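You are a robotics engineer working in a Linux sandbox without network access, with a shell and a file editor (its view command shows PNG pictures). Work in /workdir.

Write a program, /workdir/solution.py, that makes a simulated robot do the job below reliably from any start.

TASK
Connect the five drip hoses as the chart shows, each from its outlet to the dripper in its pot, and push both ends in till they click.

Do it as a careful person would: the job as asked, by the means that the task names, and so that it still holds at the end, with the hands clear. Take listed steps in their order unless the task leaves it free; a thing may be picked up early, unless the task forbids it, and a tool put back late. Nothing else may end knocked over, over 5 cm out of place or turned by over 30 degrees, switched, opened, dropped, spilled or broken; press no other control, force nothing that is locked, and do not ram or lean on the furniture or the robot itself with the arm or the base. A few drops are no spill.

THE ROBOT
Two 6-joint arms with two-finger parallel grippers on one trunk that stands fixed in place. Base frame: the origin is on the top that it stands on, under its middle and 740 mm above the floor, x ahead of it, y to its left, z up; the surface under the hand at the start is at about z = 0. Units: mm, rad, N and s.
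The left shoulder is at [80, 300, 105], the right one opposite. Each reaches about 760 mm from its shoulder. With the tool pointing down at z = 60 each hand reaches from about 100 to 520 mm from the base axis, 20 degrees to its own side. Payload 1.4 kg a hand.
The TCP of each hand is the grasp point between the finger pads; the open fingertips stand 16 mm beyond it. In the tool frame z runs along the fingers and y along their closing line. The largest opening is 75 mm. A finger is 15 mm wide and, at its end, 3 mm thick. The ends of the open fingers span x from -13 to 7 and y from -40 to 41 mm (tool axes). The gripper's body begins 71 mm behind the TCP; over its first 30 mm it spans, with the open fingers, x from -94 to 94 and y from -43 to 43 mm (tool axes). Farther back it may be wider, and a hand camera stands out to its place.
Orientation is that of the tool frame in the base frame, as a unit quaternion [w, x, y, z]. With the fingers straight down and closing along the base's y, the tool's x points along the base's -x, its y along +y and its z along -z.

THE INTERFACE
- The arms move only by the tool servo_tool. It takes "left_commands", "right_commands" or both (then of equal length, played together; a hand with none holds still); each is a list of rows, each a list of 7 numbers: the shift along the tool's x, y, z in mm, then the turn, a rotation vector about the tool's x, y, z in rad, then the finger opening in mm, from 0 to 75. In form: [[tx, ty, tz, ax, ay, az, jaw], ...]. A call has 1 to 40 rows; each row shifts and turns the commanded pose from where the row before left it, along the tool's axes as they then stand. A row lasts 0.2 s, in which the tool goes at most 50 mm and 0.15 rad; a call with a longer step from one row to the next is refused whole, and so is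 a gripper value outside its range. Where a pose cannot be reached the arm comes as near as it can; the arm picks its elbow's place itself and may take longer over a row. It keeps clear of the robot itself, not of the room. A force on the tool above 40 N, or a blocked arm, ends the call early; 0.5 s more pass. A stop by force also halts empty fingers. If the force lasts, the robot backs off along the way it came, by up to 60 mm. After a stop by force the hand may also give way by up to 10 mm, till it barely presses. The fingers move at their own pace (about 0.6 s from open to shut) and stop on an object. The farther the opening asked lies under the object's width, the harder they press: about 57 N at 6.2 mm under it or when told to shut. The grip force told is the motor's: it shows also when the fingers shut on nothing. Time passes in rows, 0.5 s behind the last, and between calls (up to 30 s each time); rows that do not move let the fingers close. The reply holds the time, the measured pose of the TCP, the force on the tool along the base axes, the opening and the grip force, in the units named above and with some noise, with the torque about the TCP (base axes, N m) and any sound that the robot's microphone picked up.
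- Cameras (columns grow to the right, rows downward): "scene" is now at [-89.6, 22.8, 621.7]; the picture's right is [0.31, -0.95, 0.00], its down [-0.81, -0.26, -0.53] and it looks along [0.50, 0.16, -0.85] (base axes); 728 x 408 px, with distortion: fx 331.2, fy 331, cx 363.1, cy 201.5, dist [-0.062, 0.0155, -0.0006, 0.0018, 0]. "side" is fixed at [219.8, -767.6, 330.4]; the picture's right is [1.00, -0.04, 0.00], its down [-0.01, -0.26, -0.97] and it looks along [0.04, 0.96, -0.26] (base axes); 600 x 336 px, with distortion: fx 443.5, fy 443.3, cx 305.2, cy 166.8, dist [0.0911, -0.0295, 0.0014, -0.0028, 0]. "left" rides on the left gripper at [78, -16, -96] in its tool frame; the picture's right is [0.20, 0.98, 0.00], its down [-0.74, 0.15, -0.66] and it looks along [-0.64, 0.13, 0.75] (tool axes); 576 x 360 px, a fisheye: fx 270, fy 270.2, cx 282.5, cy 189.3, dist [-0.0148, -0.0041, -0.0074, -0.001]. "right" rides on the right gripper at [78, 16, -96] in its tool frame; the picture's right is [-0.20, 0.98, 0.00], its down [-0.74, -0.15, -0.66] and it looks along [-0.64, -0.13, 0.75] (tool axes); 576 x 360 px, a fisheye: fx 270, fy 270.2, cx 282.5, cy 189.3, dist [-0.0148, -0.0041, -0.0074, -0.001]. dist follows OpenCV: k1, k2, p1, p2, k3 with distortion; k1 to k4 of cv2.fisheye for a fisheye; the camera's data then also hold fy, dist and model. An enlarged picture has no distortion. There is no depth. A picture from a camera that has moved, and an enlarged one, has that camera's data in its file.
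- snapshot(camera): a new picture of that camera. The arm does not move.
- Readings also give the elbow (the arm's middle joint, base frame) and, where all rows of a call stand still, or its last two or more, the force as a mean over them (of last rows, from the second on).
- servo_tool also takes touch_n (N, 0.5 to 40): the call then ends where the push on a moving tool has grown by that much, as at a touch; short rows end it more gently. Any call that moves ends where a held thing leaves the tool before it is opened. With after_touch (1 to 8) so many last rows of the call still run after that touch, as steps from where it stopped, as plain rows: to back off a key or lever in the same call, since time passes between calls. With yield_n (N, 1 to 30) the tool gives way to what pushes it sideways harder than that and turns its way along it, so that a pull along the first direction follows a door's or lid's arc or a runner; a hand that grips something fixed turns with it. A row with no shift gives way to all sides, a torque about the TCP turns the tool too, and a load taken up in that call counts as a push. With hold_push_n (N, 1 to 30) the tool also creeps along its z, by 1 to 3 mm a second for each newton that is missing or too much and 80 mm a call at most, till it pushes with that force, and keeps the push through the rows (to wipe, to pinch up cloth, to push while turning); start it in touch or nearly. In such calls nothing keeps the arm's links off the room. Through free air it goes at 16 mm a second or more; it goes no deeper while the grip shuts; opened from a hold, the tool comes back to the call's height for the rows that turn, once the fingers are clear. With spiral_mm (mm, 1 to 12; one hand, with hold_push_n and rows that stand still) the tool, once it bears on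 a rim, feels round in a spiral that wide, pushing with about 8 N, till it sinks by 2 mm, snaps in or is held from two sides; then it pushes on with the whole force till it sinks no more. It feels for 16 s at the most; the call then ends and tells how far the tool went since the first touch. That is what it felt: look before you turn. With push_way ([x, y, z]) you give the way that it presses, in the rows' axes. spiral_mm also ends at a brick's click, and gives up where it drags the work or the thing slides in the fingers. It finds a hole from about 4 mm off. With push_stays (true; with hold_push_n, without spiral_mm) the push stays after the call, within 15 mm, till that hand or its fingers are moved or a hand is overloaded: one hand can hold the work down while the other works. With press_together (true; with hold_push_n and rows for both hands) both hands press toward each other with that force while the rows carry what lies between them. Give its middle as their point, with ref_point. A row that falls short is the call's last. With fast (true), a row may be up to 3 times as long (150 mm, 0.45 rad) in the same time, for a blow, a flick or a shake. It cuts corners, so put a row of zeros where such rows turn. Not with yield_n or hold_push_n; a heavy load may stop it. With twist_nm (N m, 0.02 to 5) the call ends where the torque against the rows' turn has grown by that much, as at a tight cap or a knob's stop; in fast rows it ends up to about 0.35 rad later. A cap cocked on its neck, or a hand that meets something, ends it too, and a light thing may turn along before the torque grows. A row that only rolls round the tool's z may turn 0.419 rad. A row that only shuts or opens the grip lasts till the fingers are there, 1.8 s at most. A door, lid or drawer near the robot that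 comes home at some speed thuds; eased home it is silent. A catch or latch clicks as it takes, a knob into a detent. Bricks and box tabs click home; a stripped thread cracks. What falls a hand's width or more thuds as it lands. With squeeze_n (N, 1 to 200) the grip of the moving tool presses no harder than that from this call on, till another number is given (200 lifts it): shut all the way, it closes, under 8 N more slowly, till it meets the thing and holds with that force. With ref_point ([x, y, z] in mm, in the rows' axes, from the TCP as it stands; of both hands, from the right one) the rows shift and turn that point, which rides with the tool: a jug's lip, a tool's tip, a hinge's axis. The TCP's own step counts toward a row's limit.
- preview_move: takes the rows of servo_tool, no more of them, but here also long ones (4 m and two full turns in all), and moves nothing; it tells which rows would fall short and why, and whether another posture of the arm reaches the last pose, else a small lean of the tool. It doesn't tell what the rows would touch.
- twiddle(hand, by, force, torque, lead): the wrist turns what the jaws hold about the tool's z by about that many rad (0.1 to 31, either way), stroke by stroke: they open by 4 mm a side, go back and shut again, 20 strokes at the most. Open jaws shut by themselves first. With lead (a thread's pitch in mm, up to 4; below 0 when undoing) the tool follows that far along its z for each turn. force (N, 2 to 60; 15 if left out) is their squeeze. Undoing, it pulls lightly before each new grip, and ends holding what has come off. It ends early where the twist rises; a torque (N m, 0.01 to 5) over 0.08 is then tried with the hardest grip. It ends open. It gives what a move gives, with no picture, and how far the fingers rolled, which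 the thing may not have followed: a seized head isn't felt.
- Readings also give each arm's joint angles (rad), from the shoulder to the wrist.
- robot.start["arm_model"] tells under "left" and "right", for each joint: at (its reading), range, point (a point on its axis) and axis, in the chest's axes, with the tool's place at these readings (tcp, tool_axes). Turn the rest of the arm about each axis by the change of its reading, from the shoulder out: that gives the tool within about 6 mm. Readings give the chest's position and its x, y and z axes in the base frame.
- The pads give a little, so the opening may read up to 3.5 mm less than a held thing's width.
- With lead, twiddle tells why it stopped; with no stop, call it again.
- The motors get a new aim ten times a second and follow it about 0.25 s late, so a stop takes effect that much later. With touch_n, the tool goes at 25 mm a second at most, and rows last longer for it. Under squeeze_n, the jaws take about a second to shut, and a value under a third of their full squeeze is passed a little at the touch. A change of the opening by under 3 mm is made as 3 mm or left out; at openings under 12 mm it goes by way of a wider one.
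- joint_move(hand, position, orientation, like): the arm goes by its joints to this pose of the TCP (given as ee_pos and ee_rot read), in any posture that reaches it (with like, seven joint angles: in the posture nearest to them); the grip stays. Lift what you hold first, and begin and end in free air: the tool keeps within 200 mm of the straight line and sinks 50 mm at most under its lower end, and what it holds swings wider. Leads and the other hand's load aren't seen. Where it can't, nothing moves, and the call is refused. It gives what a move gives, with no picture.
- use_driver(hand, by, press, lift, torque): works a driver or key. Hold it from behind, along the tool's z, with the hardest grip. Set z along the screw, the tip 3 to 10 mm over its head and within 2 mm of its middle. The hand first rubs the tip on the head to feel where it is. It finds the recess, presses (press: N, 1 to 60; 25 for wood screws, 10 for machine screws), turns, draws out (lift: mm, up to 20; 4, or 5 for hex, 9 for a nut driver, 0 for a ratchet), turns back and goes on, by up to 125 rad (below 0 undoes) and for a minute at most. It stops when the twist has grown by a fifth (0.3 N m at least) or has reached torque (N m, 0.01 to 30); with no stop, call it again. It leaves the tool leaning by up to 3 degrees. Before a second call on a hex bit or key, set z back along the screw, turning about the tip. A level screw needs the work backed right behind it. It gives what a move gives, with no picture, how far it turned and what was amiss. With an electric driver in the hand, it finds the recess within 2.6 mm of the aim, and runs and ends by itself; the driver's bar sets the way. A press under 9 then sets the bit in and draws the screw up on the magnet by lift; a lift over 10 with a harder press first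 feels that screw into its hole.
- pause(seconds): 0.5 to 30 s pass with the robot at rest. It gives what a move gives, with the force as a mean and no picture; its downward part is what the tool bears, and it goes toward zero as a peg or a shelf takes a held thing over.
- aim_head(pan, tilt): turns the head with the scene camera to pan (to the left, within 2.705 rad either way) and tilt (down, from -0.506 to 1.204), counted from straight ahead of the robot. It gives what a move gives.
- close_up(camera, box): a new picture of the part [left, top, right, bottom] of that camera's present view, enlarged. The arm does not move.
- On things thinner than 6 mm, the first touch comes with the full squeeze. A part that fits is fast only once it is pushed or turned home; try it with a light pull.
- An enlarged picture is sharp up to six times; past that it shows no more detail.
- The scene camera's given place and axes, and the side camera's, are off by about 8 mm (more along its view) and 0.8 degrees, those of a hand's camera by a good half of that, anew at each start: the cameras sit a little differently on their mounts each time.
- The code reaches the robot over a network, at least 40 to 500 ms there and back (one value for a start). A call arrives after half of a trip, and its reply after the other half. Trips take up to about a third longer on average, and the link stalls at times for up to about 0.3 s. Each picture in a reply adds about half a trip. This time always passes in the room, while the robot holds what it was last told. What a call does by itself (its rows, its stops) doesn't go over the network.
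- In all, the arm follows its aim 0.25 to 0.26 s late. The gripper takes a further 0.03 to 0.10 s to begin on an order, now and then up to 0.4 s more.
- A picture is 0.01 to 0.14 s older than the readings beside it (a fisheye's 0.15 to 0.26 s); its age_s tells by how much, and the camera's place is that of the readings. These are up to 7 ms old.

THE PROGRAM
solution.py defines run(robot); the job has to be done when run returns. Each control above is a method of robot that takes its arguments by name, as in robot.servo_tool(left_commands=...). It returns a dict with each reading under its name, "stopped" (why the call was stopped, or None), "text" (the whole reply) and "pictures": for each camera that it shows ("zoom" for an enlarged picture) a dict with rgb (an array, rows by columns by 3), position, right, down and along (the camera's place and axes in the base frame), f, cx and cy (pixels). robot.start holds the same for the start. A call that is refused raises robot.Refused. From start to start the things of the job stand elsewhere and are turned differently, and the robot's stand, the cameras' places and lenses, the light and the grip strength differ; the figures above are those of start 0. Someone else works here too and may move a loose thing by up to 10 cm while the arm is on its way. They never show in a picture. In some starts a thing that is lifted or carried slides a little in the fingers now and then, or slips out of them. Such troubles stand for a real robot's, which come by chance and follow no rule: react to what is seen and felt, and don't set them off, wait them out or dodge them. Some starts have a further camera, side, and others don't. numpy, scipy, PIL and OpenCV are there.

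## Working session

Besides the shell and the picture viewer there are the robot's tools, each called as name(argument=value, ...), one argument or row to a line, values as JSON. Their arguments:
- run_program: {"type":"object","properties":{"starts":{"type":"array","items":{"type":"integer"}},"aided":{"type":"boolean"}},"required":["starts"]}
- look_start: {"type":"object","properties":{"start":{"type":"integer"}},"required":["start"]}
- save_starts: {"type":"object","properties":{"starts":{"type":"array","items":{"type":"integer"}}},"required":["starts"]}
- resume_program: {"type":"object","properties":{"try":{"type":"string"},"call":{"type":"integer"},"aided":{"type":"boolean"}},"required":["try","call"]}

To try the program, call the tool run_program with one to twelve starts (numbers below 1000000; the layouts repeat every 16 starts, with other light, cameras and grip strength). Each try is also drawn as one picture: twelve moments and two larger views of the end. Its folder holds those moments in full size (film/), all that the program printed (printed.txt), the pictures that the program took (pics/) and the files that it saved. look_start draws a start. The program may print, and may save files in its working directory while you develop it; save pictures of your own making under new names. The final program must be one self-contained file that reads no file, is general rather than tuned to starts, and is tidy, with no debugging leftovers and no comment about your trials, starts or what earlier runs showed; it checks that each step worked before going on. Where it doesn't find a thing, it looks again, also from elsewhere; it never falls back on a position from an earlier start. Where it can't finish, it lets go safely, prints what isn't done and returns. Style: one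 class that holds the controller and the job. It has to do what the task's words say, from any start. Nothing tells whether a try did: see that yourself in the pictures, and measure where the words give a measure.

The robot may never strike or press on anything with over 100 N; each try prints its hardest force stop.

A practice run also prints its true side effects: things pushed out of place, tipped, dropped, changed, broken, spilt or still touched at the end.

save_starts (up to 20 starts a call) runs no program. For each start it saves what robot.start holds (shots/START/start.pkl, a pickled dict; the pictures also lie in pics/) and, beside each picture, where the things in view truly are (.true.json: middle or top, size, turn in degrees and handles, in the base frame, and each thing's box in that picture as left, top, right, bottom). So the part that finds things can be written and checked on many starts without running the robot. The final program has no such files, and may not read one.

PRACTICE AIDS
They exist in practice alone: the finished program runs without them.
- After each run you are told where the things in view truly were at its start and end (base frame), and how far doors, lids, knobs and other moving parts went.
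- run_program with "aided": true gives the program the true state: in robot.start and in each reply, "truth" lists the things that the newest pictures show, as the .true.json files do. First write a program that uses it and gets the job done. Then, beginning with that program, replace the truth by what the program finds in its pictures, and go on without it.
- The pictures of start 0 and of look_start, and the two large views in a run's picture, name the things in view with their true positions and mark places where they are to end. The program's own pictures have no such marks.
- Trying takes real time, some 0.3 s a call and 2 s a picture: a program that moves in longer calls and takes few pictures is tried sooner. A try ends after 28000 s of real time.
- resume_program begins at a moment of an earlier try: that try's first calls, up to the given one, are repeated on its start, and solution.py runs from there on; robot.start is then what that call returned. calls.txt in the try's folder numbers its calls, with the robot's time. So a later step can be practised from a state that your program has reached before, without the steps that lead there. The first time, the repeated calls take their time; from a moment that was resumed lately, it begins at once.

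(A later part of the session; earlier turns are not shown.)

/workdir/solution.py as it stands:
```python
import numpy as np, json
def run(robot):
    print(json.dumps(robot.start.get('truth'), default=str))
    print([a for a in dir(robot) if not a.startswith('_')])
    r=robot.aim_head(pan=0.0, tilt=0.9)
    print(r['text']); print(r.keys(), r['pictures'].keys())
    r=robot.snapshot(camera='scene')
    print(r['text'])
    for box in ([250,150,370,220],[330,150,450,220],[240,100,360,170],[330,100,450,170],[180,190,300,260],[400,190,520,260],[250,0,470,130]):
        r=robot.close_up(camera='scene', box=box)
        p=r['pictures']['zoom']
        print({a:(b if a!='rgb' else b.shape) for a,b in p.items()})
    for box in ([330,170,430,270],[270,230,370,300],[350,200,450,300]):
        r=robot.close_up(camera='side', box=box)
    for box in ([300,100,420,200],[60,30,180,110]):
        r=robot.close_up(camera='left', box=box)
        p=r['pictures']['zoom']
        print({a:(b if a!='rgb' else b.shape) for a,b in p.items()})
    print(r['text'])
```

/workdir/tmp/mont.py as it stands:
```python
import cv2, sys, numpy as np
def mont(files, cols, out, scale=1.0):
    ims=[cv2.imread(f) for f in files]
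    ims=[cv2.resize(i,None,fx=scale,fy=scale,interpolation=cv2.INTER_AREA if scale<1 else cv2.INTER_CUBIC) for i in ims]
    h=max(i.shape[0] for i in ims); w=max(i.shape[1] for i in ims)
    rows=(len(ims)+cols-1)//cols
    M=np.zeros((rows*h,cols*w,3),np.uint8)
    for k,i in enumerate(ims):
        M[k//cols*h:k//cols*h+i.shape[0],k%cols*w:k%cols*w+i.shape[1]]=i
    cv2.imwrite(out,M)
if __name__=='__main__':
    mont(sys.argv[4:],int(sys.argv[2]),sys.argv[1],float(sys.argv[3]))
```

```bash
cd /workdir; ls -R runs/002_start0; head -c 5000 runs/002_start0/printed.txt; cat runs/002_start0/calls.txt
```

```text
runs/002_start0:
calls.txt
film
film.png
pics
printed.txt
solution.py

runs/002_start0/film:
00_0s.png
01_0s.png
02_0s.png
03_1s.png
04_1s.png
05_1s.png
06_1s.png
07_1s.png
08_1s.png
09_4s.png
10_4s.png
11_4s.png

runs/002_start0/pics:
000_left.json
000_left.png
000_right.json
000_right.png
000_scene.json
000_scene.png
000_side.json
000_side.png
002_scene.json
002_scene.png
003_zoom.json
003_zoom.png
004_zoom.json
004_zoom.png
005_zoom.json
005_zoom.png
006_zoom.json
006_zoom.png
007_zoom.json
007_zoom.png
008_zoom.json
008_zoom.png
009_zoom.json
009_zoom.png
010_zoom.json
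010_zoom.png
011_zoom.json
011_zoom.png
012_zoom.json
012_zoom.png
013_zoom.json
013_zoom.png
014_zoom.json
014_zoom.png
[{"name": "green drip hose", "centre": [222.0, 130.0, 3.0], "corners": [[225.0, -78.0, 6.0], [216.0, 338.0, 6.0], [216.0, 338.0, 6.0], [225.0, -78.0, 6.0]], "top_z": 6.0}, {"name": "green hose connector", "centre": [216.0, 356.0, 6.0], "size": [12.0, 12.0, 39.0], "yaw": -179.0, "tilt": 90, "foot_top_z": [0.0, 12.0]}, {"name": "green hose connector", "centre": [226.0, -96.0, 6.0], "size": [12.0, 12.0, 39.0], "yaw": -172.0, "tilt": 90, "foot_top_z": [0.0, 12.0]}, {"name": "black drip hose", "centre": [290.0, 157.0, 3.0], "corners": [[311.0, -50.0, 6.0], [268.0, 364.0, 6.0], [268.0, 364.0, 6.0], [311.0, -50.0, 6.0]], "top_z": 6.0}, {"name": "black hose connector", "centre": [266.0, 382.0, 6.0], "size": [12.0, 12.0, 39.0], "yaw": -175.0, "tilt": 90, "foot_top_z": [0.0, 12.0]}, {"name": "black hose connector", "centre": [313.0, -69.0, 6.0], "size": [12.0, 12.0, 39.0], "yaw": -175.0, "tilt": 90, "foot_top_z": [0.0, 12.0]}, {"name": "white drip hose", "centre": [122.0, 111.0, 3.0], "corners": [[151.0, 317.0, 6.0], [151.0, 317.0, 6.0], [93.0, -95.0, 6.0], [93.0, -95.0, 6.0]], "top_z": 6.0}, {"name": "white hose connector", "centre": [154.0, 335.0, 6.0], "size": [12.0, 12.0, 39.0], "yaw": 171.0, "tilt": 90, "foot_top_z": [0.0, 12.0]}, {"name": "white hose connector", "centre": [90.0, -114.0, 6.0], "size": [12.0, 12.0, 39.0], "yaw": 172.0, "tilt": 90, "foot_top_z": [0.0, 12.0]}, {"name": "brown drip hose", "centre": [288.0, 37.0, 3.0], "corners": [[306.0, -170.0, 6.0], [269.0, 244.0, 6.0], [269.0, 244.0, 6.0], [306.0, -170.0, 6.0]], "top_z": 6.0}, {"name": "brown hose connector", "centre": [268.0, 263.0, 6.0], "size": [12.0, 12.0, 39.0], "yaw": -175.0, "tilt": 90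, "foot_top_z": [0.0, 12.0]}, {"name": "brown hose connector", "centre": [308.0, -188.0, 6.0], "size": [12.0, 12.0, 39.0], "yaw": -175.0, "tilt": 90, "foot_top_z": [0.0, 12.0]}, {"name": "grey drip hose", "centre": [196.0, 32.0, 3.0], "corners": [[257.0, -167.0, 6.0], [128.0, 229.0, 6.0], [128.0, 229.0, 6.0], [257.0, -167.0, 6.0]], "top_z": 7.0}, {"name": "grey hose connector", "centre": [122.0, 246.0, 6.0], "size": [12.0, 12.0, 39.0], "yaw": -89.0, "tilt": 90, "foot_top_z": [0.0, 12.0]}, {"name": "grey hose connector", "centre": [262.0, -184.0, 6.0], "size": [12.0, 12.0, 39.0], "yaw": -164.0, "tilt": 90, "foot_top_z": [0.0, 12.0]}, {"name": "red orchid pot", "centre": [406.0, 342.0, 74.0], "size": [95.0, 92.0, 149.0], "yaw": -89.0, "tilt": 0, "foot_top_z": [0.0, 149.0]}]
['Refused', 'start']
t: 1.3
left_ee_pos: [397.4, 295.6, 115.0]
left_ee_rot: [-0.007, -0.001, 1.0, -0.003]
left_wrist_force: [-0.3, -0.1, 0.1]
left_ft_torque: [0.01, 0.01, 0.01]
left_grip_width: 74.9
left_grasp_force: 0.1
left_joint angles: [0.009, 0.442, 0.0, 1.326, 1.388, 1.564, 0.01]
left_elbow: [193.1, 299.0, 343.8]
right_ee_pos: [397.9, -295.0, 121.0]
right_ee_rot: [-0.012, 0.001, 1.0, 0.004]
right_wrist_force: [-0.5, 0.0, -0.4]
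right_ft_torque: [0.0, 0.02, -0.03]
right_grip_width: 74.9
right_grasp_force: 0.0
right_joint angles: [0.009, 0.454, 0.0, 1.285, 1.426, 1.56, 0.01]
right_elbow: [195.8, -299.0, 342.0]
chest position: [-0.0, -0.0, 104.9]
chest axes: [[1.0, 0.0, 0.0], [0.0, 1.0, 0.0], [0.0, 0.0, 1.0]]
head pan, tilt: [0.002, 0.899]
dict_keys(['stopped', 'text', 't', 'left_ee_pos', 'left_ee_rot', 'left_wrist_force', 'left_ft_torque', 'left_grip_width', 'left_grasp_force', 'left_joint angles', 'left_elbow', 'right_ee_pos', 'right_ee_rot', 'right_wrist_force', 'right_ft_torque', 'right_grip_width', 'right_grasp_force', 'right_joint angles', 'right_elbow', 'chest position', 'chest axes', 'head pan, tilt', 'truth', 'pictures']) dict_keys([])
taken
{'position': array([-7.790e+01,  1.000e-01,  6.309e+02]), 'right': array([ 0.0011, -1.    ,  0.    ]), 'down': array([-0.7828, -0.0009, -0.6223]), 'along': array([ 6.223e-01,  7.000e-04, -7.828e-01]), 'f': 1913.8, 'cx': 674.1, 'cy': 300.5, 'age_s': 0.093, 'rgb': (409, 728, 3)}
{'position': array([-7.790e+01,  1.000e-01,  6.309e+02]), 'right': array([ 0.0011, -1.    ,  0.    ]), 'down': array([-0.7828, -0.0009, -0.6223]), 'along': array([ 6.223e-01,  7.000e-04, -7.828e-01]), 'f': 1923.3, 'cx': 207.0, 'cy': 300.4, 'age_s': 0.113, 'rgb': (409, 728, 3)}
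{'position': array([-7.790e+01,  1.000e-01,  6.309e+02]), 'right': array([ 0.0011, -1.    ,  0.    ]), 'down': array([-0.7828, -0.0009, -0.6223]), 'along': array([ 6.223e-01,  7.000e-04, -7.828e-01]), 'f': 1892.7, 'cx': 730.4, 'cy': 589.0, 'age_s': 0.087, 'rgb': (409, 728, 3)}
{'position': array([-7.790e+01,  1.000e-01,  6.309e+02]), 'right': array([ 0.0011, -1.    ,  0.    ]), 'down': array([-0.7828, -0.0009, -0.6223]), 'along': array([ 6.223e-01,  7.000e-04, -7.828e-01]), 'f': 1911.4, 'cx': 207.8, 'cy': 590.8, 'age_s': 0.107, 'rgb': (409, 728, 3)}
{'position': array([-7.790e+01,  1.000e-01,  6.309e+02]), 'right': array([ 0.0011, -1.    ,  0.    ]), 'down': array([-0.7828, -0.0009, -0.6223]), 'along': array([ 6.223e-01,  7.000e-04, -7.828e-01]), 'f': 1888.1, 'cx': 1078.6, 'cy': 66.7, 'age_s': 0.101 1.3 s aim_head
2 1.5 s snapshot
3 1.7 s close_up
4 1.9 s close_up
5 2.2 s close_up
6 2.4 s close_up
7 2.6 s close_up
8 2.8 s close_up
9 3.1 s close_up
10 3.3 s close_up
11 3.5 s close_up
12 3.8 s close_up
13 4.0 s close_up
14 4.3 s close_up
```

View /workdir/runs/002_start0/film.png

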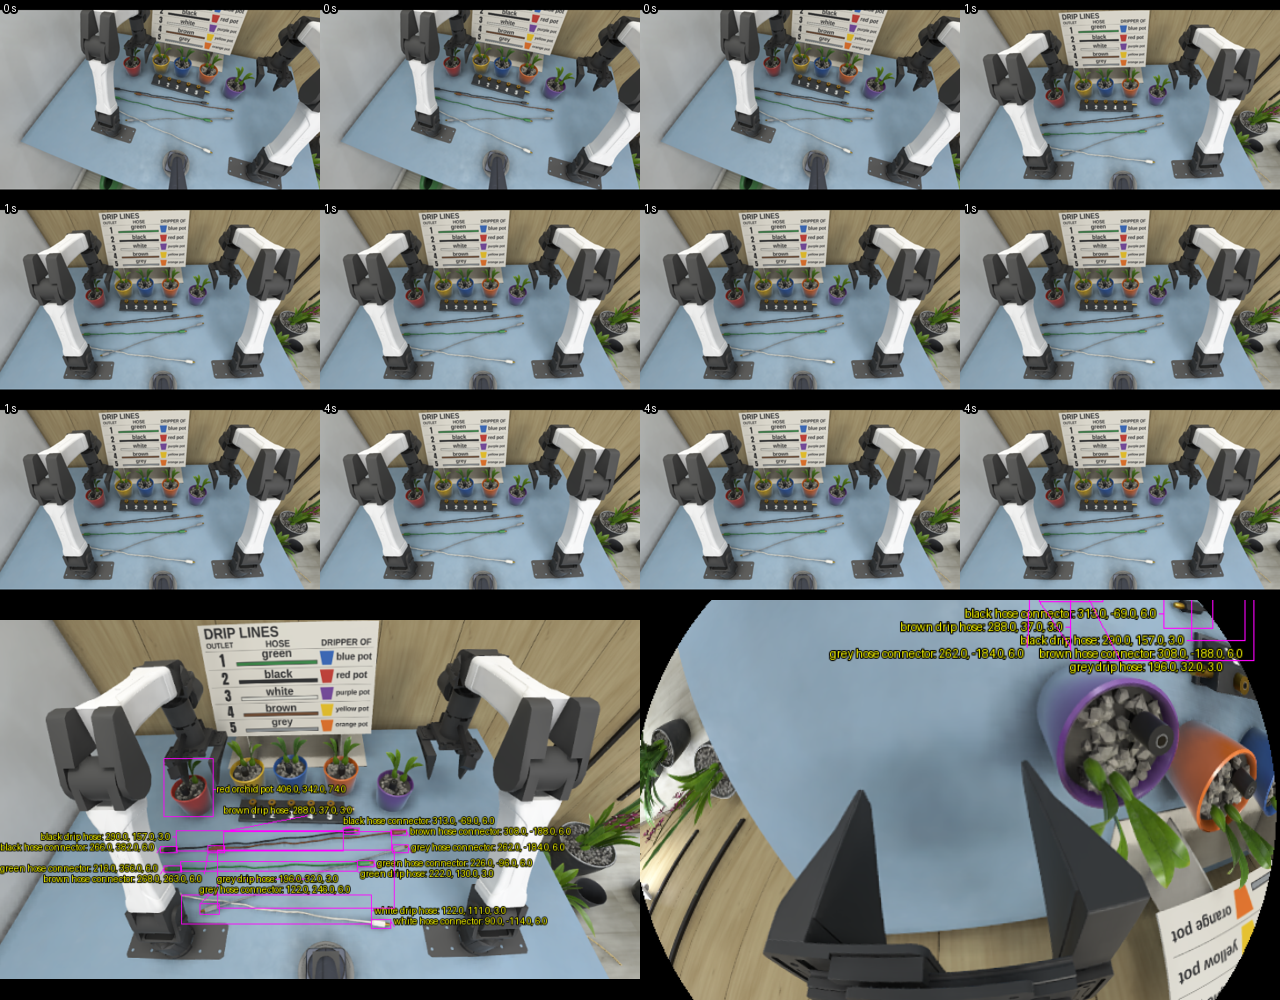

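```bash
cd /workdir; P=runs/002_start0/pics; python3 tmp/mont.py tmp/a.png 2 1 $P/002_scene.png $P/00{3,4,5,6,7,8,9}_zoom.png; python3 tmp/mont.py tmp/b.png 3 0.9 $P/01{0,1,2,3,4}_zoom.png
```

```text
(no output)
```

View /workdir/tmp/a.png

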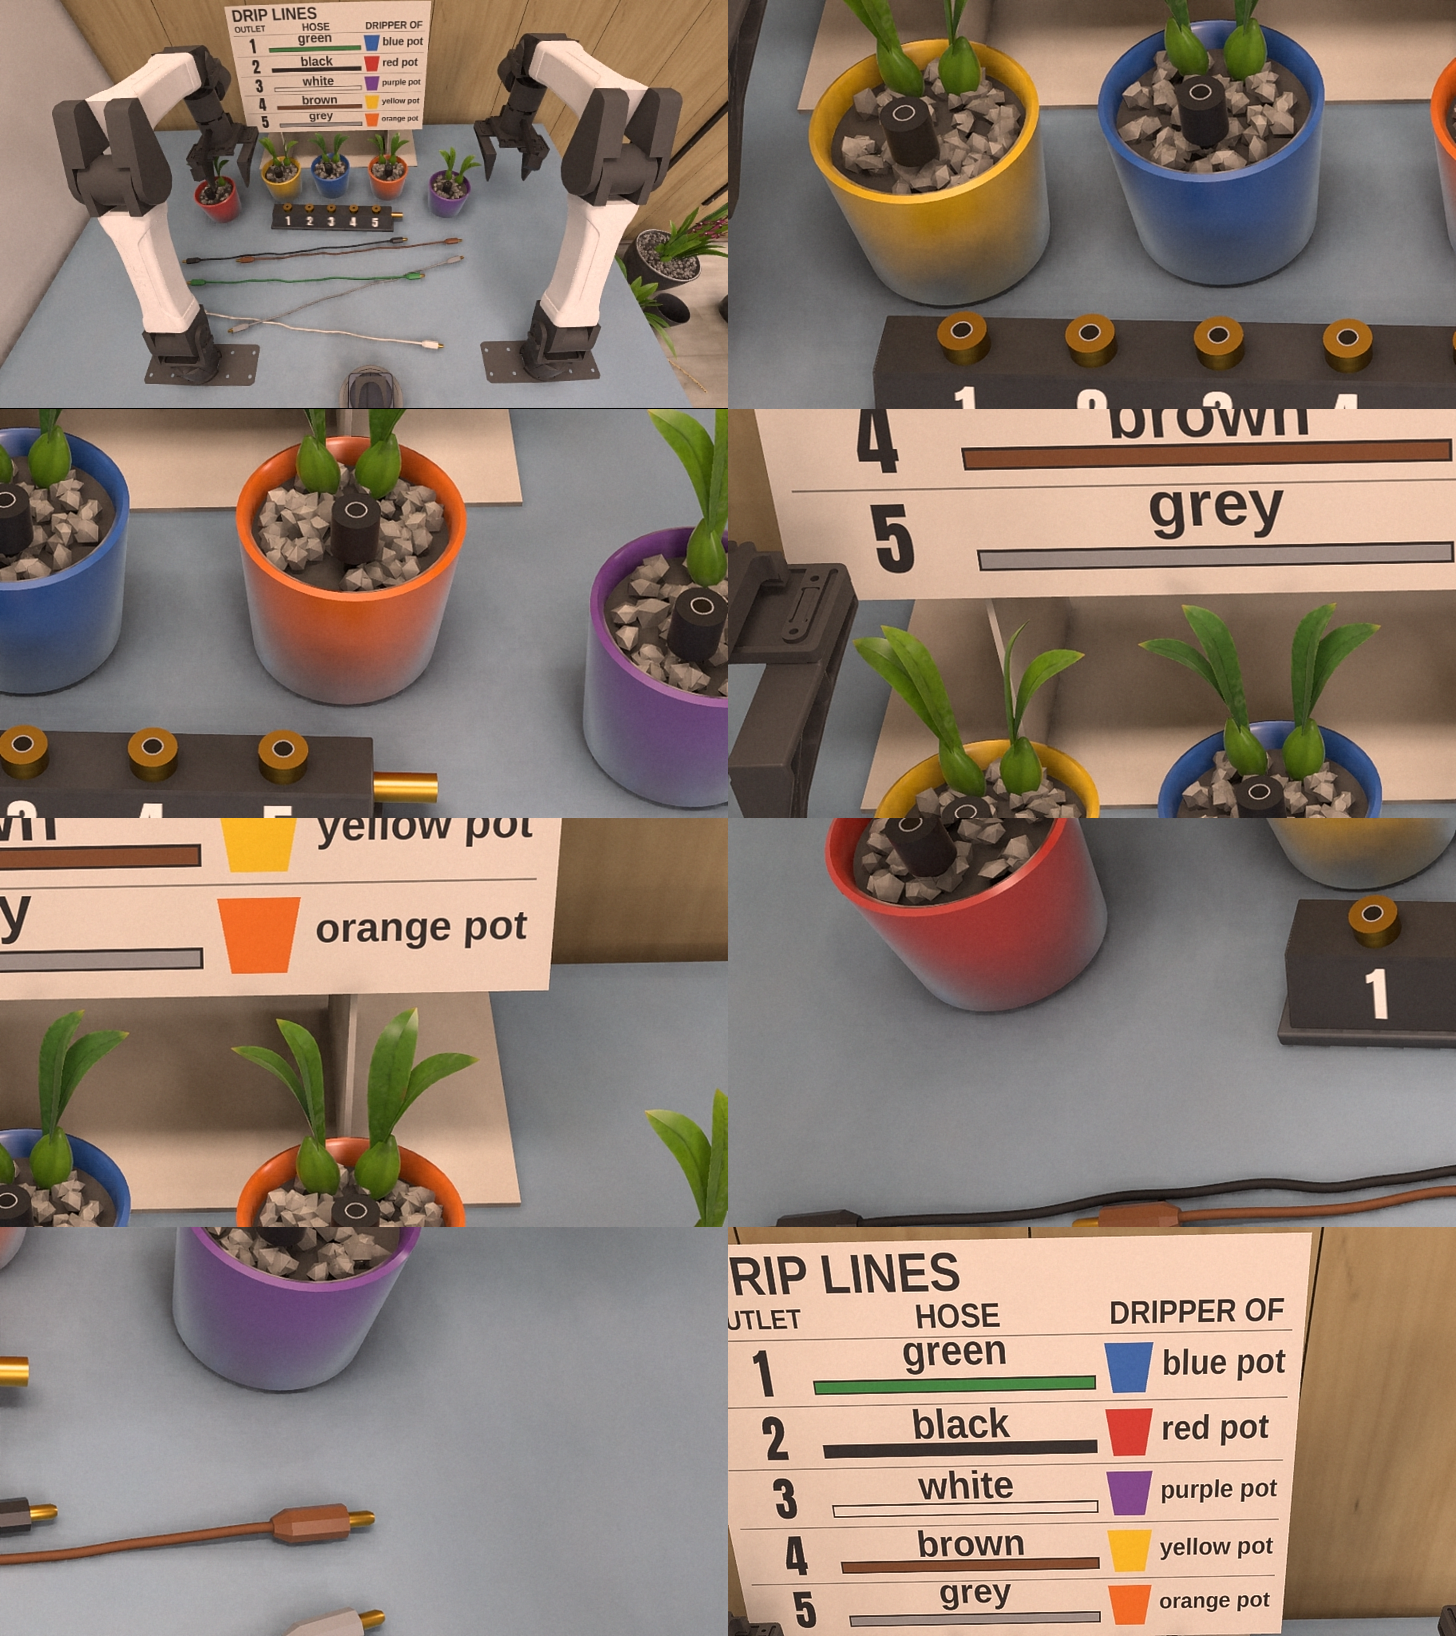

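View /workdir/tmp/b.png

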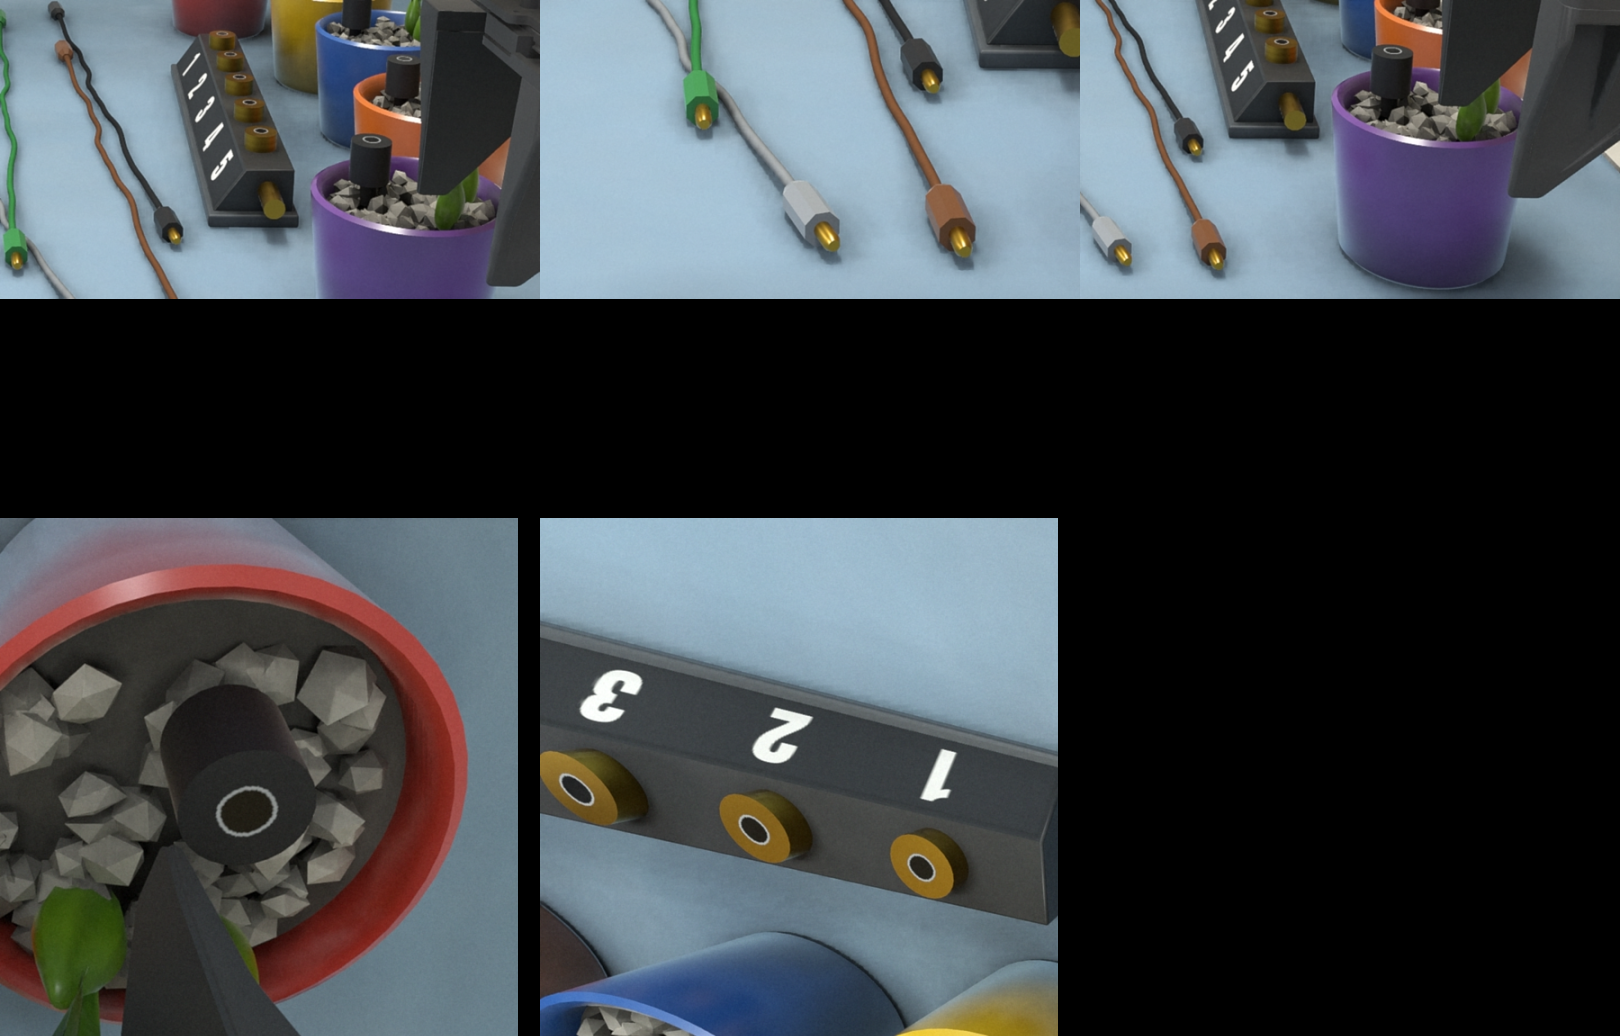

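```bash
cd /workdir; mkdir -p dev; cat > dev/base.py <<'E'
import numpy as np, cv2, json, os, sys, time
from scipy.spatial.transform import Rotation as Rot
np.set_printoptions(precision=2, suppress=True, linewidth=160)
UP=np.array([0,0,1.0])
def unit(v):
    v=np.asarray(v,float); return v/np.linalg.norm(v,axis=-1,keepdims=True)
def rotv(v): return cv2.Rodrigues(np.asarray(v,float))[0]
def logr(R): return Rot.from_matrix(R).as_rotvec()
def qmat(q): return Rot.from_quat([q[1],q[2],q[3],q[0]]).as_matrix()
def mquat(R):
    x,y,z,w=Rot.from_matrix(R).as_quat(); return [float(w),float(x),float(y),float(z)]
class Cam:
    def __init__(s,p):
        s.rgb=p.get('rgb'); s.pos=np.array(p['position'],float)
        R=np.array([p['right'],p['down'],p['along']],float).T
        u,_,vt=np.linalg.svd(R); s.R=u@vt
        s.f=np.array([p['f'],p.get('fy',p['f'])]); s.c=np.array([p['cx'],p['cy']])
        s.dist=np.array(p['dist'],float) if p.get('dist') is not None else None
        s.fish=p.get('model')=='fisheye'
    def project(s,P):
        X=(np.asarray(P,float)-s.pos)@s.R
        if s.fish:
            r=np.hypot(X[...,0],X[...,1])+1e-9; th=np.arctan2(r,X[...,2]); t2=th*th; k=s.dist
            d=th*(1+t2*(k[0]+t2*(k[1]+t2*(k[2]+t2*k[3]))))
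            return X[...,:2]*(d/r)[...,None]*s.f+s.c
        x=X[...,0]/X[...,2]; y=X[...,1]/X[...,2]
        if s.dist is not None:
            k1,k2,p1,p2,k3=s.dist; r2=x*x+y*y; g=1+r2*(k1+r2*(k2+r2*k3))
            x,y=x*g+2*p1*x*y+p2*(r2+2*x*x), y*g+p1*(r2+2*y*y)+2*p2*x*y
        return np.stack([x,y],-1)*s.f+s.c
    def ray(s,uv):
        m=(np.asarray(uv,float)-s.c)/s.f
        if s.fish:
            d=np.hypot(m[...,0],m[...,1])+1e-9; th=d.copy(); k=s.dist
            for _ in range(8):
                t2=th*th; th=d/(1+t2*(k[0]+t2*(k[1]+t2*(k[2]+t2*k[3]))))
            X=np.concatenate([m*(np.sin(th)/d)[...,None],np.cos(th)[...,None]],-1)
        else:
            x,y=m[...,0],m[...,1]
            if s.dist is not None:
                k1,k2,p1,p2,k3=s.dist
                for _ in range(8):
                    r2=x*x+y*y; g=1+r2*(k1+r2*(k2+r2*k3))
                    x,y=(m[...,0]-2*p1*x*y-p2*(r2+2*x*x))/g,(m[...,1]-p1*(r2+2*y*y)-2*p2*x*y)/g
            X=unit(np.stack([x,y,np.ones_like(x)],-1))
        return X@s.R.T
    def at_z(s,uv,z):
        d=s.ray(uv); return s.pos+d*((z-s.pos[2])/d[...,2])[...,None]
def tri(rays):
    A=np.zeros((3,3)); b=np.zeros(3)
    for o,d in rays:
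        M=np.eye(3)-np.outer(d,d); A+=M; b+=M@o
    P=np.linalg.solve(A,b)
    return P,[np.linalg.norm(np.cross(P-o,d)) for o,d in rays]
def loadcam(path):
    p=json.load(open(path[:-4]+'.json')); p['rgb']=cv2.imread(path)[...,::-1].copy(); return Cam(p)
IDX=[0,1,3,4,5,6]
class Kin:
    def __init__(s,m,chest):
        s.at=np.array(m['at'])[IDX]; s.rng=np.array(m['range'])[IDX]
        s.pt=np.array(m['point'])[IDX]+chest; s.ax=unit(np.array(m['axis'])[IDX])
        s.tcp=np.array(m['tcp'])+chest; u,_,vt=np.linalg.svd(np.array(m['tool_axes']).T); s.R0=u@vt
    def fk(s,q,full=False):
        R=np.eye(3); t=np.zeros(3); pts=[]; axs=[]
        for i in range(6):
            pts.append(R@s.pt[i]+t); axs.append(R@s.ax[i])
            Ri=rotv(s.ax[i]*(q[i]-s.at[i])); t=t+R@(s.pt[i]-Ri@s.pt[i]); R=R@Ri
        if full: return R@s.tcp+t,R@s.R0,np.array(pts),np.array(axs)
        return R@s.tcp+t,R@s.R0
    def jac(s,q):
        p,R,pts,axs=s.fk(q,True)
        return np.vstack([np.cross(axs,p-pts).T,axs.T])
    def ik(s,p,R,q0,lim=False):
        q=np.array(q0,float)
        for _ in range(60):
            pp,RR,pts,axs=s.fk(q,True)
            e=np.r_[p-pp,200*cv2.Rodrigues(R@RR.T)[0].ravel()]
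            if np.linalg.norm(e)<0.05: break
            J=np.vstack([np.cross(axs,pp-pts).T,200*axs.T])
            dq=np.linalg.solve(J.T@J+25*np.eye(6),J.T@e)
            q+=dq/max(1,np.abs(dq).max()/0.4)
            if lim: q=np.clip(q,s.rng[:,0],s.rng[:,1])
        return q,np.linalg.norm(e)
    def margin(s,q): return np.minimum(q-s.rng[:,0],s.rng[:,1]-q)
class Rig:
    def __init__(s,robot):
        s.robot=robot; s.r=robot.start
        s.cmd={h:s.pose(h) for h in('left','right')}; s.jaw={h:75.0 for h in s.cmd}
        if 'arm_model' in robot.start:
            s.kin={h:Kin(robot.start['arm_model'][h],np.array(robot.start['chest position'])) for h in s.cmd}
    def pose(s,h): return np.array(s.r[h+'_ee_pos']),qmat(s.r[h+'_ee_rot'])
    def q(s,h): return np.array(s.r[h+'_joint angles'])[IDX]
    def rows(s,p0,R0,p,R,jaw,v=40,w=0.13):
        rv=logr(R0.T@R); n=int(max(1,np.ceil(np.linalg.norm(p-p0)/v),np.ceil(np.linalg.norm(rv)/w)))
        return [[*map(float,(R0@rotv(rv*i/n)).T@(p-p0)/n),*map(float,rv/n),float(jaw)] for i in range(n)]
    def go(s,h,p,R=None,jaw=None,v=40,w=0.13,still=0,**kw):
        p0,R0=s.cmd[h]; R=R0 if R is None else R; p=np.array(p,float)
        if jaw is not None: s.jaw[h]=jaw
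        rows=s.rows(p0,R0,p,R,s.jaw[h],v,w)+[[0,0,0,0,0,0,float(s.jaw[h])]]*still
        s.r=s.robot.servo_tool(**{h+'_commands':rows},**kw); s.cmd[h]=(p,R)
        s.show(h); return s.r
    def show(s,h,tag=''):
        p,R=s.pose(h); pc,Rc=s.cmd[h]
        print(tag,h,'t',s.r['t'],'p',p,'err',p-pc,np.degrees(logr(R@Rc.T)),'F',s.r[h+'_wrist_force'],'w',s.r[h+'_grip_width'],s.r[h+'_grasp_force'],'q',s.q(h),s.r['stopped'],list(s.r['pictures']))
    def snap(s,c): return Cam(s.robot.snapshot(camera=c)['pictures'][c])
    def zoom(s,c,box): return Cam(s.robot.close_up(camera=c,box=[int(b) for b in box])['pictures']['zoom'])
def frame(z,x):
    z=unit(z); x=np.asarray(x,float); x=unit(x-z*(x@z)); return np.array([x,np.cross(z,x),z]).T
E
cat > dev/mk.sh <<'E'
#!/bin/bash
cat /workdir/dev/base.py "$@" > /workdir/solution.py
E
chmod +x dev/mk.sh
cat > dev/e1.py <<'E'
def run(robot):
    print(os.getcwd(), os.listdir('.'), os.path.exists('/workdir/dev/base.py'))
    g=Rig(robot)
    robot.aim_head(pan=0.0,tilt=0.95)
    D=frame([0,0,-1],[-1,0,0])
    g.go('left',[397,296,220],D); print(g.r['text'])
    g.go('right',[397,-296,220],D)
    g.go('right',[397,-296,220],D)
    g.go('right',[397,-296,220],D)
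    g.go('right',[300,-200,170],D)
    g.zoom('side',[250,0,530,200])
    g.go('right',[300,-200,170],D,jaw=10,still=3)
    g.zoom('side',[250,0,530,200])
    g.snap('right')
    g.go('right',[300,-200,170],frame([0,0,-1],[0,-1,0]),jaw=75)
    g.zoom('side',[250,0,530,200]); g.snap('scene')
    g.go('right',[300,-200,170],frame([0,0,-1],[0,-1,0]),jaw=10,still=3)
    g.zoom('side',[250,0,530,200]); g.snap('scene')
    # small steps
    for i in range(6):
        p,R=g.cmd['right']; g.go('right',p+[1,0,0])
    for i in range(6):
        p,R=g.cmd['right']; g.go('right',p+[0,1,0])
    for i in range(6):
        p,R=g.cmd['right']; g.go('right',p+[0,0,-1])
    for i in range(6):
        p,R=g.cmd['right']; g.go('right',p+[-1,0,0])
    for i in range(6):
        p,R=g.cmd['right']; g.go('right',p+[0,-1,0])
    g.r=robot.pause(seconds=3); g.show('right')
E
dev/mk.sh dev/e1.py
```

```text
(no output)
```

run_program(
  starts=[0],
  aided=true,
)

```text
start 0: the program ran to its end; ended at 45 s after 47 calls; force stops 0; side effects: none; picture: runs/003_start0/film.png
truly, at the start (base frame, mm): green drip hose middle [222.0, 130.0, 3.0]; green hose connector middle [216.0, 356.0, 6.0], turned -179.0 degrees; green hose connector middle [226.0, -96.0, 6.0], turned -172.0 degrees; black drip hose middle [290.0, 157.0, 3.0]; black hose connector middle [266.0, 382.0, 6.0], turned -175.0 degrees; black hose connector middle [313.0, -69.0, 6.0], turned -175.0 degrees; white drip hose middle [122.0, 111.0, 3.0]; white hose connector middle [154.0, 335.0, 6.0], turned 171.0 degrees; white hose connector middle [90.0, -114.0, 6.0], turned 172.0 degrees; brown drip hose middle [288.0, 37.0, 3.0]; brown hose connector middle [268.0, 263.0, 6.0], turned -175.0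 degrees; brown hose connector middle [308.0, -188.0, 6.0], turned -175.0 degrees; grey drip hose middle [196.0, 32.0, 3.0]; grey hose connector middle [122.0, 246.0, 6.0], turned -89.0 degrees; grey hose connector middle [262.0, -184.0, 6.0], turned -164.0 degrees; red orchid pot middle [406.0, 342.0, 74.0], turned -89.0 degrees
truly, at the end (base frame, mm): green drip hose middle [222.0, 130.0, 3.0]; green hose connector middle [216.0, 356.0, 6.0], turned -179.0 degrees; green hose connector middle [226.0, -96.0, 6.0], turned -172.0 degrees; black drip hose middle [290.0, 157.0, 3.0]; black hose connector middle [266.0, 382.0, 6.0], turned -175.0 degrees; black hose connector middle [313.0, -69.0, 6.0], turned -175.0 degrees; white drip hose middle [122.0, 111.0, 3.0]; white hose connector middle [154.0, 335.0, 6.0], turned 171.0 degrees; white hose connector middle [90.0, -114.0, 6.0], turned 172.0 degrees; brown drip hose middle [288.0, 37.0, 3.0]; brown hose connector middle [268.0, 263.0, 6.0], turned -175.0 degrees; brown hose connector middle [308.0, -188.0, 6.0], turned -175.0 degrees; grey drip hose middle [196.0, 32.0, 3.0]; grey hose connector middle [122.0, 246.0, 6.0], turned -89.0 degrees; grey hose connector middle [262.0, -184.0, 6.0], turned -164.0 degrees; red orchid pot middle [406.0, 342.0, 74.0], turned -89.0 degrees
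. ] err [ -0.6   0.5 -67. ] [0.49 0.97 0.  ] F [-1.9, -2.5, -0.7] w 10.3 0.1 q [ 0.54  0.07  1.85  1.23  1.55 -1.03] None []
 right t 30.0 p [ 306.  -192.9   98.6] err [  0.    1.1 -66.4] [0.65 0.65 0.  ] F [1.0, -1.3, 0.8] w 10.3 0.1 q [ 0.54  0.07  1.85  1.22  1.55 -1.03] None []
 right t 30.9 p [ 306.1 -192.9   98.2] err [  0.1   1.1 -65.8] [0.65 0.81 0.  ] F [0.6, -0.6, 0.2] w 10.3 0.0 q [ 0.54  0.07  1.85  1.22  1.55 -1.03] None []
 right t 31.8 p [ 305.4 -192.9   97.6] err [  0.4   1.1 -66.4] [0.65 0.81 0.  ] F [0.6, -0.7, 1.8] w 10.3 0.0 q [ 0.54  0.07  1.85  1.22  1.55 -1.03] None []
 right t 32.6 p [ 305.2 -193.    97.5] err [  1.2   1.  -66.5] [0.49 0.97 0.  ] F [1.2, -0.6, 1.5] w 10.3 0.1 q [ 0.54  0.07  1.86  1.22  1.55 -1.03] None []
 right t 33.5 p [ 304.  -193.5   96.1] err [  1.    0.5 -67.9] [0.41 1.05 0.  ] F [1.9, 0.6, 2.1] w 10.3 0.1 q [ 0.54  0.07  1.86  1.22  1.55 -1.03] None []
 right t 34.3 p [ 303.  -193.9   95.7] err [  1.    0.1 -68.3] [0.32 1.3  0.  ] F [1.5, 0.2, 1.1] w 10.3 0.0 q [ 0.55  0.07  1.87  1.22  1.55 -1.03] None []
 right t 35.1 p [ 302.1 -192.7   95.5] err [  1.1   1.3 -68.5] [0.32 1.3  0.16] F [1.6, -0.2, 1.1] w 10.3 0.3 q [ 0.55  0.07  1.87  1.22  1.55 -1.02] None []
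 right t 36.0 p [ 301.3 -192.5   95.1] err [  1.3   1.5 -68.9] [0.24 1.38 0.  ] F [2.7, 0.4, 0.5] w 10.3 0.0 q [ 0.55  0.07  1.87  1.22  1.55 -1.02] None []
 right t 36.9 p [ 300.7 -193.2   94.6] err [  0.7   1.8 -69.4] [0.16 1.62 0.  ] F [2.4, 0.4, 0.2] w 10.3 0.1 q [ 0.55  0.07  1.87  1.22  1.55 -1.02] None []
 right t 37.8 p [ 300.2 -193.6   94.7] err [  0.2   2.4 -69.3] [0.16 1.62 0.  ] F [2.7, 0.5, 1.4] w 10.3 0.1 q [ 0.55  0.07  1.87  1.22  1.55 -1.02] None []
 right t 38.6 p [ 299.4 -194.7   94.7] err [ -0.6   2.3 -69.3] [ 0.08  1.54 -0.16] F [2.0, 2.1, 0.4] w 10.3 0.1 q [ 0.55  0.07  1.88  1.22  1.55 -1.02] None []
 right t 39.5 p [ 298.9 -195.7   93.8] err [ -1.1   2.3 -70.2] [ 0.16  1.62 -0.16] F [3.2, 2.2, 0.6] w 10.3 0.1 q [ 0.55  0.07  1.88  1.22  1.55 -1.02] None []
 right t 40.4 p [ 298.9 -196.    93.8] err [ -1.1   3.  -70.2] [ 0.08  1.7  -0.16] F [2.8, 1.3, 0.8] w 10.3 0.1 q [ 0.55  0.07  1.88  1.22  1.55 -1.02] None []
 right t 41.2 p [ 299.  -196.2   93.8] err [ -1.    3.8 -70.2] [ 0.08  1.7  -0.16] F [1.3, 1.2, 0.4] w 10.3 0.1 q [ 0.55  0.07  1.88  1.22  1.55 -1.02] None []
 right t 45.1 p [ 299.  -196.4   93.7] err [ -1.    3.6 -70.3] [ 0.    1.78 -0.32] F [2.1, 2.2, 0.0] w 10.3 0.1 q [ 0.54  0.07  1.88  1.22  1.55 -1.02] None []
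```

```bash
cd /workdir; head -52 runs/003_start0/printed.txt | cut -c1-220; P=runs/003_start0/pics; ls $P | grep png; python3 tmp/mont.py tmp/a.png 2 1 $P/*_zoom.png $P/01*_scene.png
```

```text
/workdir/runs/003_start0 ['.link', 'solution.py', 'printed.txt', 'pics'] True
 left t 2.4 p [395.7 296.1 151.2] err [ -1.3   0.1 -68.8] [-0.34  0.23  0.23] F [-6.2, -0.9, -3.2] w 74.9 0.1 q [0.01 0.44 1.18 1.52 1.56 0.01] None []
t: 2.4
left_ee_pos: [395.7, 296.1, 151.2]
left_ee_rot: [-0.002, -0.002, 1.0, -0.003]
left_wrist_force: [-6.2, -0.9, -3.2]
left_ft_torque: [-0.03, -0.07, 0.02]
left_grip_width: 74.9
left_grasp_force: 0.1
left_joint angles: [0.007, 0.442, 0.0, 1.18, 1.522, 1.564, 0.01]
left_elbow: [193.1, 299.0, 343.8]
left hand out of reach, approached as far as the arm can: row 2 (row 2: joint 4 at its end (1 is at the shoulder); short by 32.0 mm and 0.0 rad)
right_ee_pos: [397.9, -295.0, 121.0]
right_ee_rot: [-0.012, 0.001, 1.0, 0.004]
right_wrist_force: [0.2, 0.2, 0.5]
right_ft_torque: [0.02, -0.01, 0.0]
right_grip_width: 74.9
right_grasp_force: 0.0
right_joint angles: [0.009, 0.454, 0.0, 1.285, 1.426, 1.56, 0.01]
right_elbow: [195.8, -299.0, 342.0]
left joints allow a turn about the tool's z of: [2.094, -2.094]
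chest position: [-0.0, -0.0, 104.9]
chest axes: [[1.0, 0.0, 0.0], [0.0, 1.0, 0.0], [0.0, 0.0, 1.0]]
head pan, tilt: [0.002, 0.949]
 right t 3.4 p [ 396.5 -295.5  148.2] err [ -0.5   0.5 -71.8] [ 0.57  0.8  -0.23] F [1.6, 0.0, 1.5] w 74.9 0.1 q [0.01 0.46 1.18 1.53 1.56 0.01] None []
 right t 4.2 p [ 396.3 -295.4  148.2] err [ -0.7   0.6 -71.8] [ 0.46  0.92 -0.23] F [-1.7, 0.6, -1.5] w 74.9 0.0 q [0.01 0.46 1.18 1.53 1.56 0.01] None []
 right t 5.1 p [ 396.3 -295.4  148.3] err [ -0.7   0.6 -71.7] [ 0.46  0.92 -0.23] F [-2.7, 0.1, -1.4] w 74.9 0.0 q [0.01 0.46 1.18 1.53 1.56 0.01] None []
 right t 6.5 p [ 301.3 -198.5   99.5] err [  1.3   1.5 -70.5] [0.46 1.38 0.23] F [2.8, 0.1, 1.9] w 74.9 0.0 q [0.33 0.14 1.78 1.24 1.55 0.33] None []
 right t 8.6 p [ 301.  -198.2   99.6] err [  1.    1.8 -70.4] [0.46 1.15 0.11] F [2.2, 0.6, 1.1] w 10.3 0.0 q [0.34 0.14 1.78 1.24 1.56 0.33] None []
 right t 12.3 p [ 300.  -198.2  100.5] err [  0.    1.8 -69.5] [ 0.24  1.38 -0.97] F [2.1, 1.9, 0.5] w 74.9 0.1 q [ 0.54  0.06  1.86  1.24  1.55 -1.02] None []
 right t 14.6 p [ 300.1 -198.2  100.4] err [  0.1   1.8 -69.6] [ 0.16  1.46 -0.65] F [2.2, 0.5, -0.6] w 10.3 0.0 q [ 0.53  0.06  1.86  1.24  1.55 -1.02] None []
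 right t 16.0 p [ 300.2 -198.4  100.4] err [ -0.8   1.6 -69.6] [ 0.16  1.46 -0.65] F [0.1, 0.0, 0.1] w 10.3 0.0 q [ 0.53  0.06  1.86  1.24  1.55 -1.03] None []
 right t 16.9 p [ 300.5 -198.2  100.3] err [ -1.5   1.8 -69.7] [ 0.24  1.38 -0.65] F [0.9, 1.4, 0.1] w 10.3 0.0 q [ 0.53  0.06  1.86  1.24  1.55 -1.03] None []
 right t 17.7 p [ 300.9 -199.1  100.3] err [ -2.1   0.9 -69.7] [ 0.24  1.38 -0.65] F [-0.6, 0.6, 0.7] w 10.3 0.0 q [ 0.53  0.06  1.86  1.24  1.55 -1.03] None []
 right t 18.6 p [ 301.  -199.2  100.3] err [ -3.    0.8 -69.7] [ 0.24  1.38 -0.49] F [-0.9, -0.3, -0.6] w 10.3 0.1 q [ 0.53  0.06  1.86  1.24  1.55 -1.03] None []
 right t 19.4 p [ 301.3 -199.5  100.3] err [ -3.7   0.5 -69.7] [ 0.24  1.38 -0.32] F [-2.3, -0.1, -0.3] w 10.3 0.1 q [ 0.53  0.06  1.86  1.24  1.55 -1.03] None []
 right t 20.4 p [ 301.3 -199.4  100.3] err [ -4.7   0.6 -69.7] [ 0.24  1.38 -0.32] F [-1.5, -0.5, -0.7] w 10.3 0.0 q [ 0.53  0.06  1.86  1.24  1.55 -1.03] None []
 right t 21.3 p [ 301.3 -199.3  100.3] err [ -4.7  -0.3 -69.7] [ 0.24  1.38 -0.32] F [-2.1, -0.6, -1.9] w 10.3 0.0 q [ 0.53  0.06  1.86  1.24  1.55 -1.03] None []
 right t 22.2 p [ 302.  -199.   100.4] err [ -4.   -1.  -69.6] [ 0.24  1.38 -0.32] F [-4.5, -1.5, -1.6] w 10.3 0.1 q [ 0.53  0.06  1.86  1.24  1.55 -1.03] None []
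 right t 23.1 p [ 302.  -197.9   99.7] err [ -4.   -0.9 -70.3] [ 0.16  1.46 -0.16] F [-1.4, -1.4, -1.2] w 10.3 0.0 q [ 0.53  0.07  1.86  1.24  1.55 -1.03] None []
 right t 23.9 p [ 302.5 -197.   100.3] err [ -3.5  -1.  -69.7] [ 0.24  1.38 -0.16] F [-2.6, -2.3, -0.4] w 10.3 0.0 q [ 0.53  0.07  1.85  1.24  1.55 -1.03] None []
 right t 24.8 p [ 302.5 -196.5  100.2] err [ -3.5  -1.5 -69.8] [ 0.24  1.38 -0.16] F [-2.0, -1.7, -0.8] w 10.3 0.0 q [ 0.54  0.07  1.85  1.24  1.55 -1.03] None []
 right t 25.7 p [ 303.1 -195.8   99.4] err [ -2.9  -1.8 -70.6] [ 0.24  1.54 -0.16] F [-2.4, -2.0, -2.0] w 10.3 0.1 q [ 0.54  0.07  1.85  1.24  1.55 -1.03] None []
 right t 26.5 p [ 302.8 -194.9   99.5] err [ -3.2  -0.9 -69.5] [0.24 1.54 0.  ] F [-1.3, -1.1, -0.4] w 10.3 0.1 q [ 0.54  0.07  1.85  1.24  1.55 -1.03] None []
 right t 27.4 p [ 303.7 -194.5   99.1] err [ -2.3  -0.5 -68.9] [0.32 1.3  0.  ] F [-0.3, -1.2, -0.8] w 10.3 0.0 q [ 0.54  0.07  1.85  1.23  1.55 -1.03] None []
 right t 28.2 p [ 304.2 -194.    99.1] err [ -1.8   0.  -67.9] [0.41 1.05 0.  ] F [0.3, -0.3, 0.9] w 10.3 0.1 q [ 0.54  0.07  1.85  1.23  1.55 -1.03] None []
 right t 29.1 p [ 305.4 -193.5   99. ] err [ -0.6   0.5 -67. ] [0.49 0.97 0.  ] F [-1.9, -2.5, -0.7] w 10.3 0.1 q [ 0.54  0.07  1.85  1.23  1.55 -1.03] None []
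 right t 30.0 p [ 306.  -192.9   98.6] err [  0.    1.1 -66.4] [0.65 0.65 0.  ] F [1.0, -1.3, 0.8] w 10.3 0.1 q [ 0.54  0.07  1.85  1.22  1.55 -1.03] None []
 right t 30.9 p [ 306.1 -192.9   98.2] err [  0.1   1.1 -65.8] [0.65 0.81 0.  ] F [0.6, -0.6, 0.2] w 10.3 0.0 q [ 0.54  0.07  1.85  1.22  1.55 -1.03] None []
 right t 31.8 p [ 305.4 -192.9   97.6] err [  0.4   1.1 -66.4] [0.65 0.81 0.  ] F [0.6, -0.7, 1.8] w 10.3 0.0 q [ 0.54  0.07  1.85  1.22  1.55 -1.03] None []
 right t 32.6 p [ 305.2 -193.    97.5] err [  1.2   1.  -66.5] [0.49 0.97 0.  ] F [1.2, -0.6, 1.5] w 10.3 0.1 q [ 0.54  0.07  1.86  1.22  1.55 -1.03] None []
 right t 33.5 p [ 304.  -193.5   96.1] err [  1.    0.5 -67.9] [0.41 1.05 0.  ] F [1.9, 0.6, 2.1] w 10.3 0.1 q [ 0.54  0.07  1.86  1.22  1.55 -1.03] None []
000_left.png
000_right.png
000_scene.png
000_side.png
008_zoom.png
010_zoom.png
011_right.png
014_zoom.png
015_scene.png
017_zoom.png
018_scene.png
```

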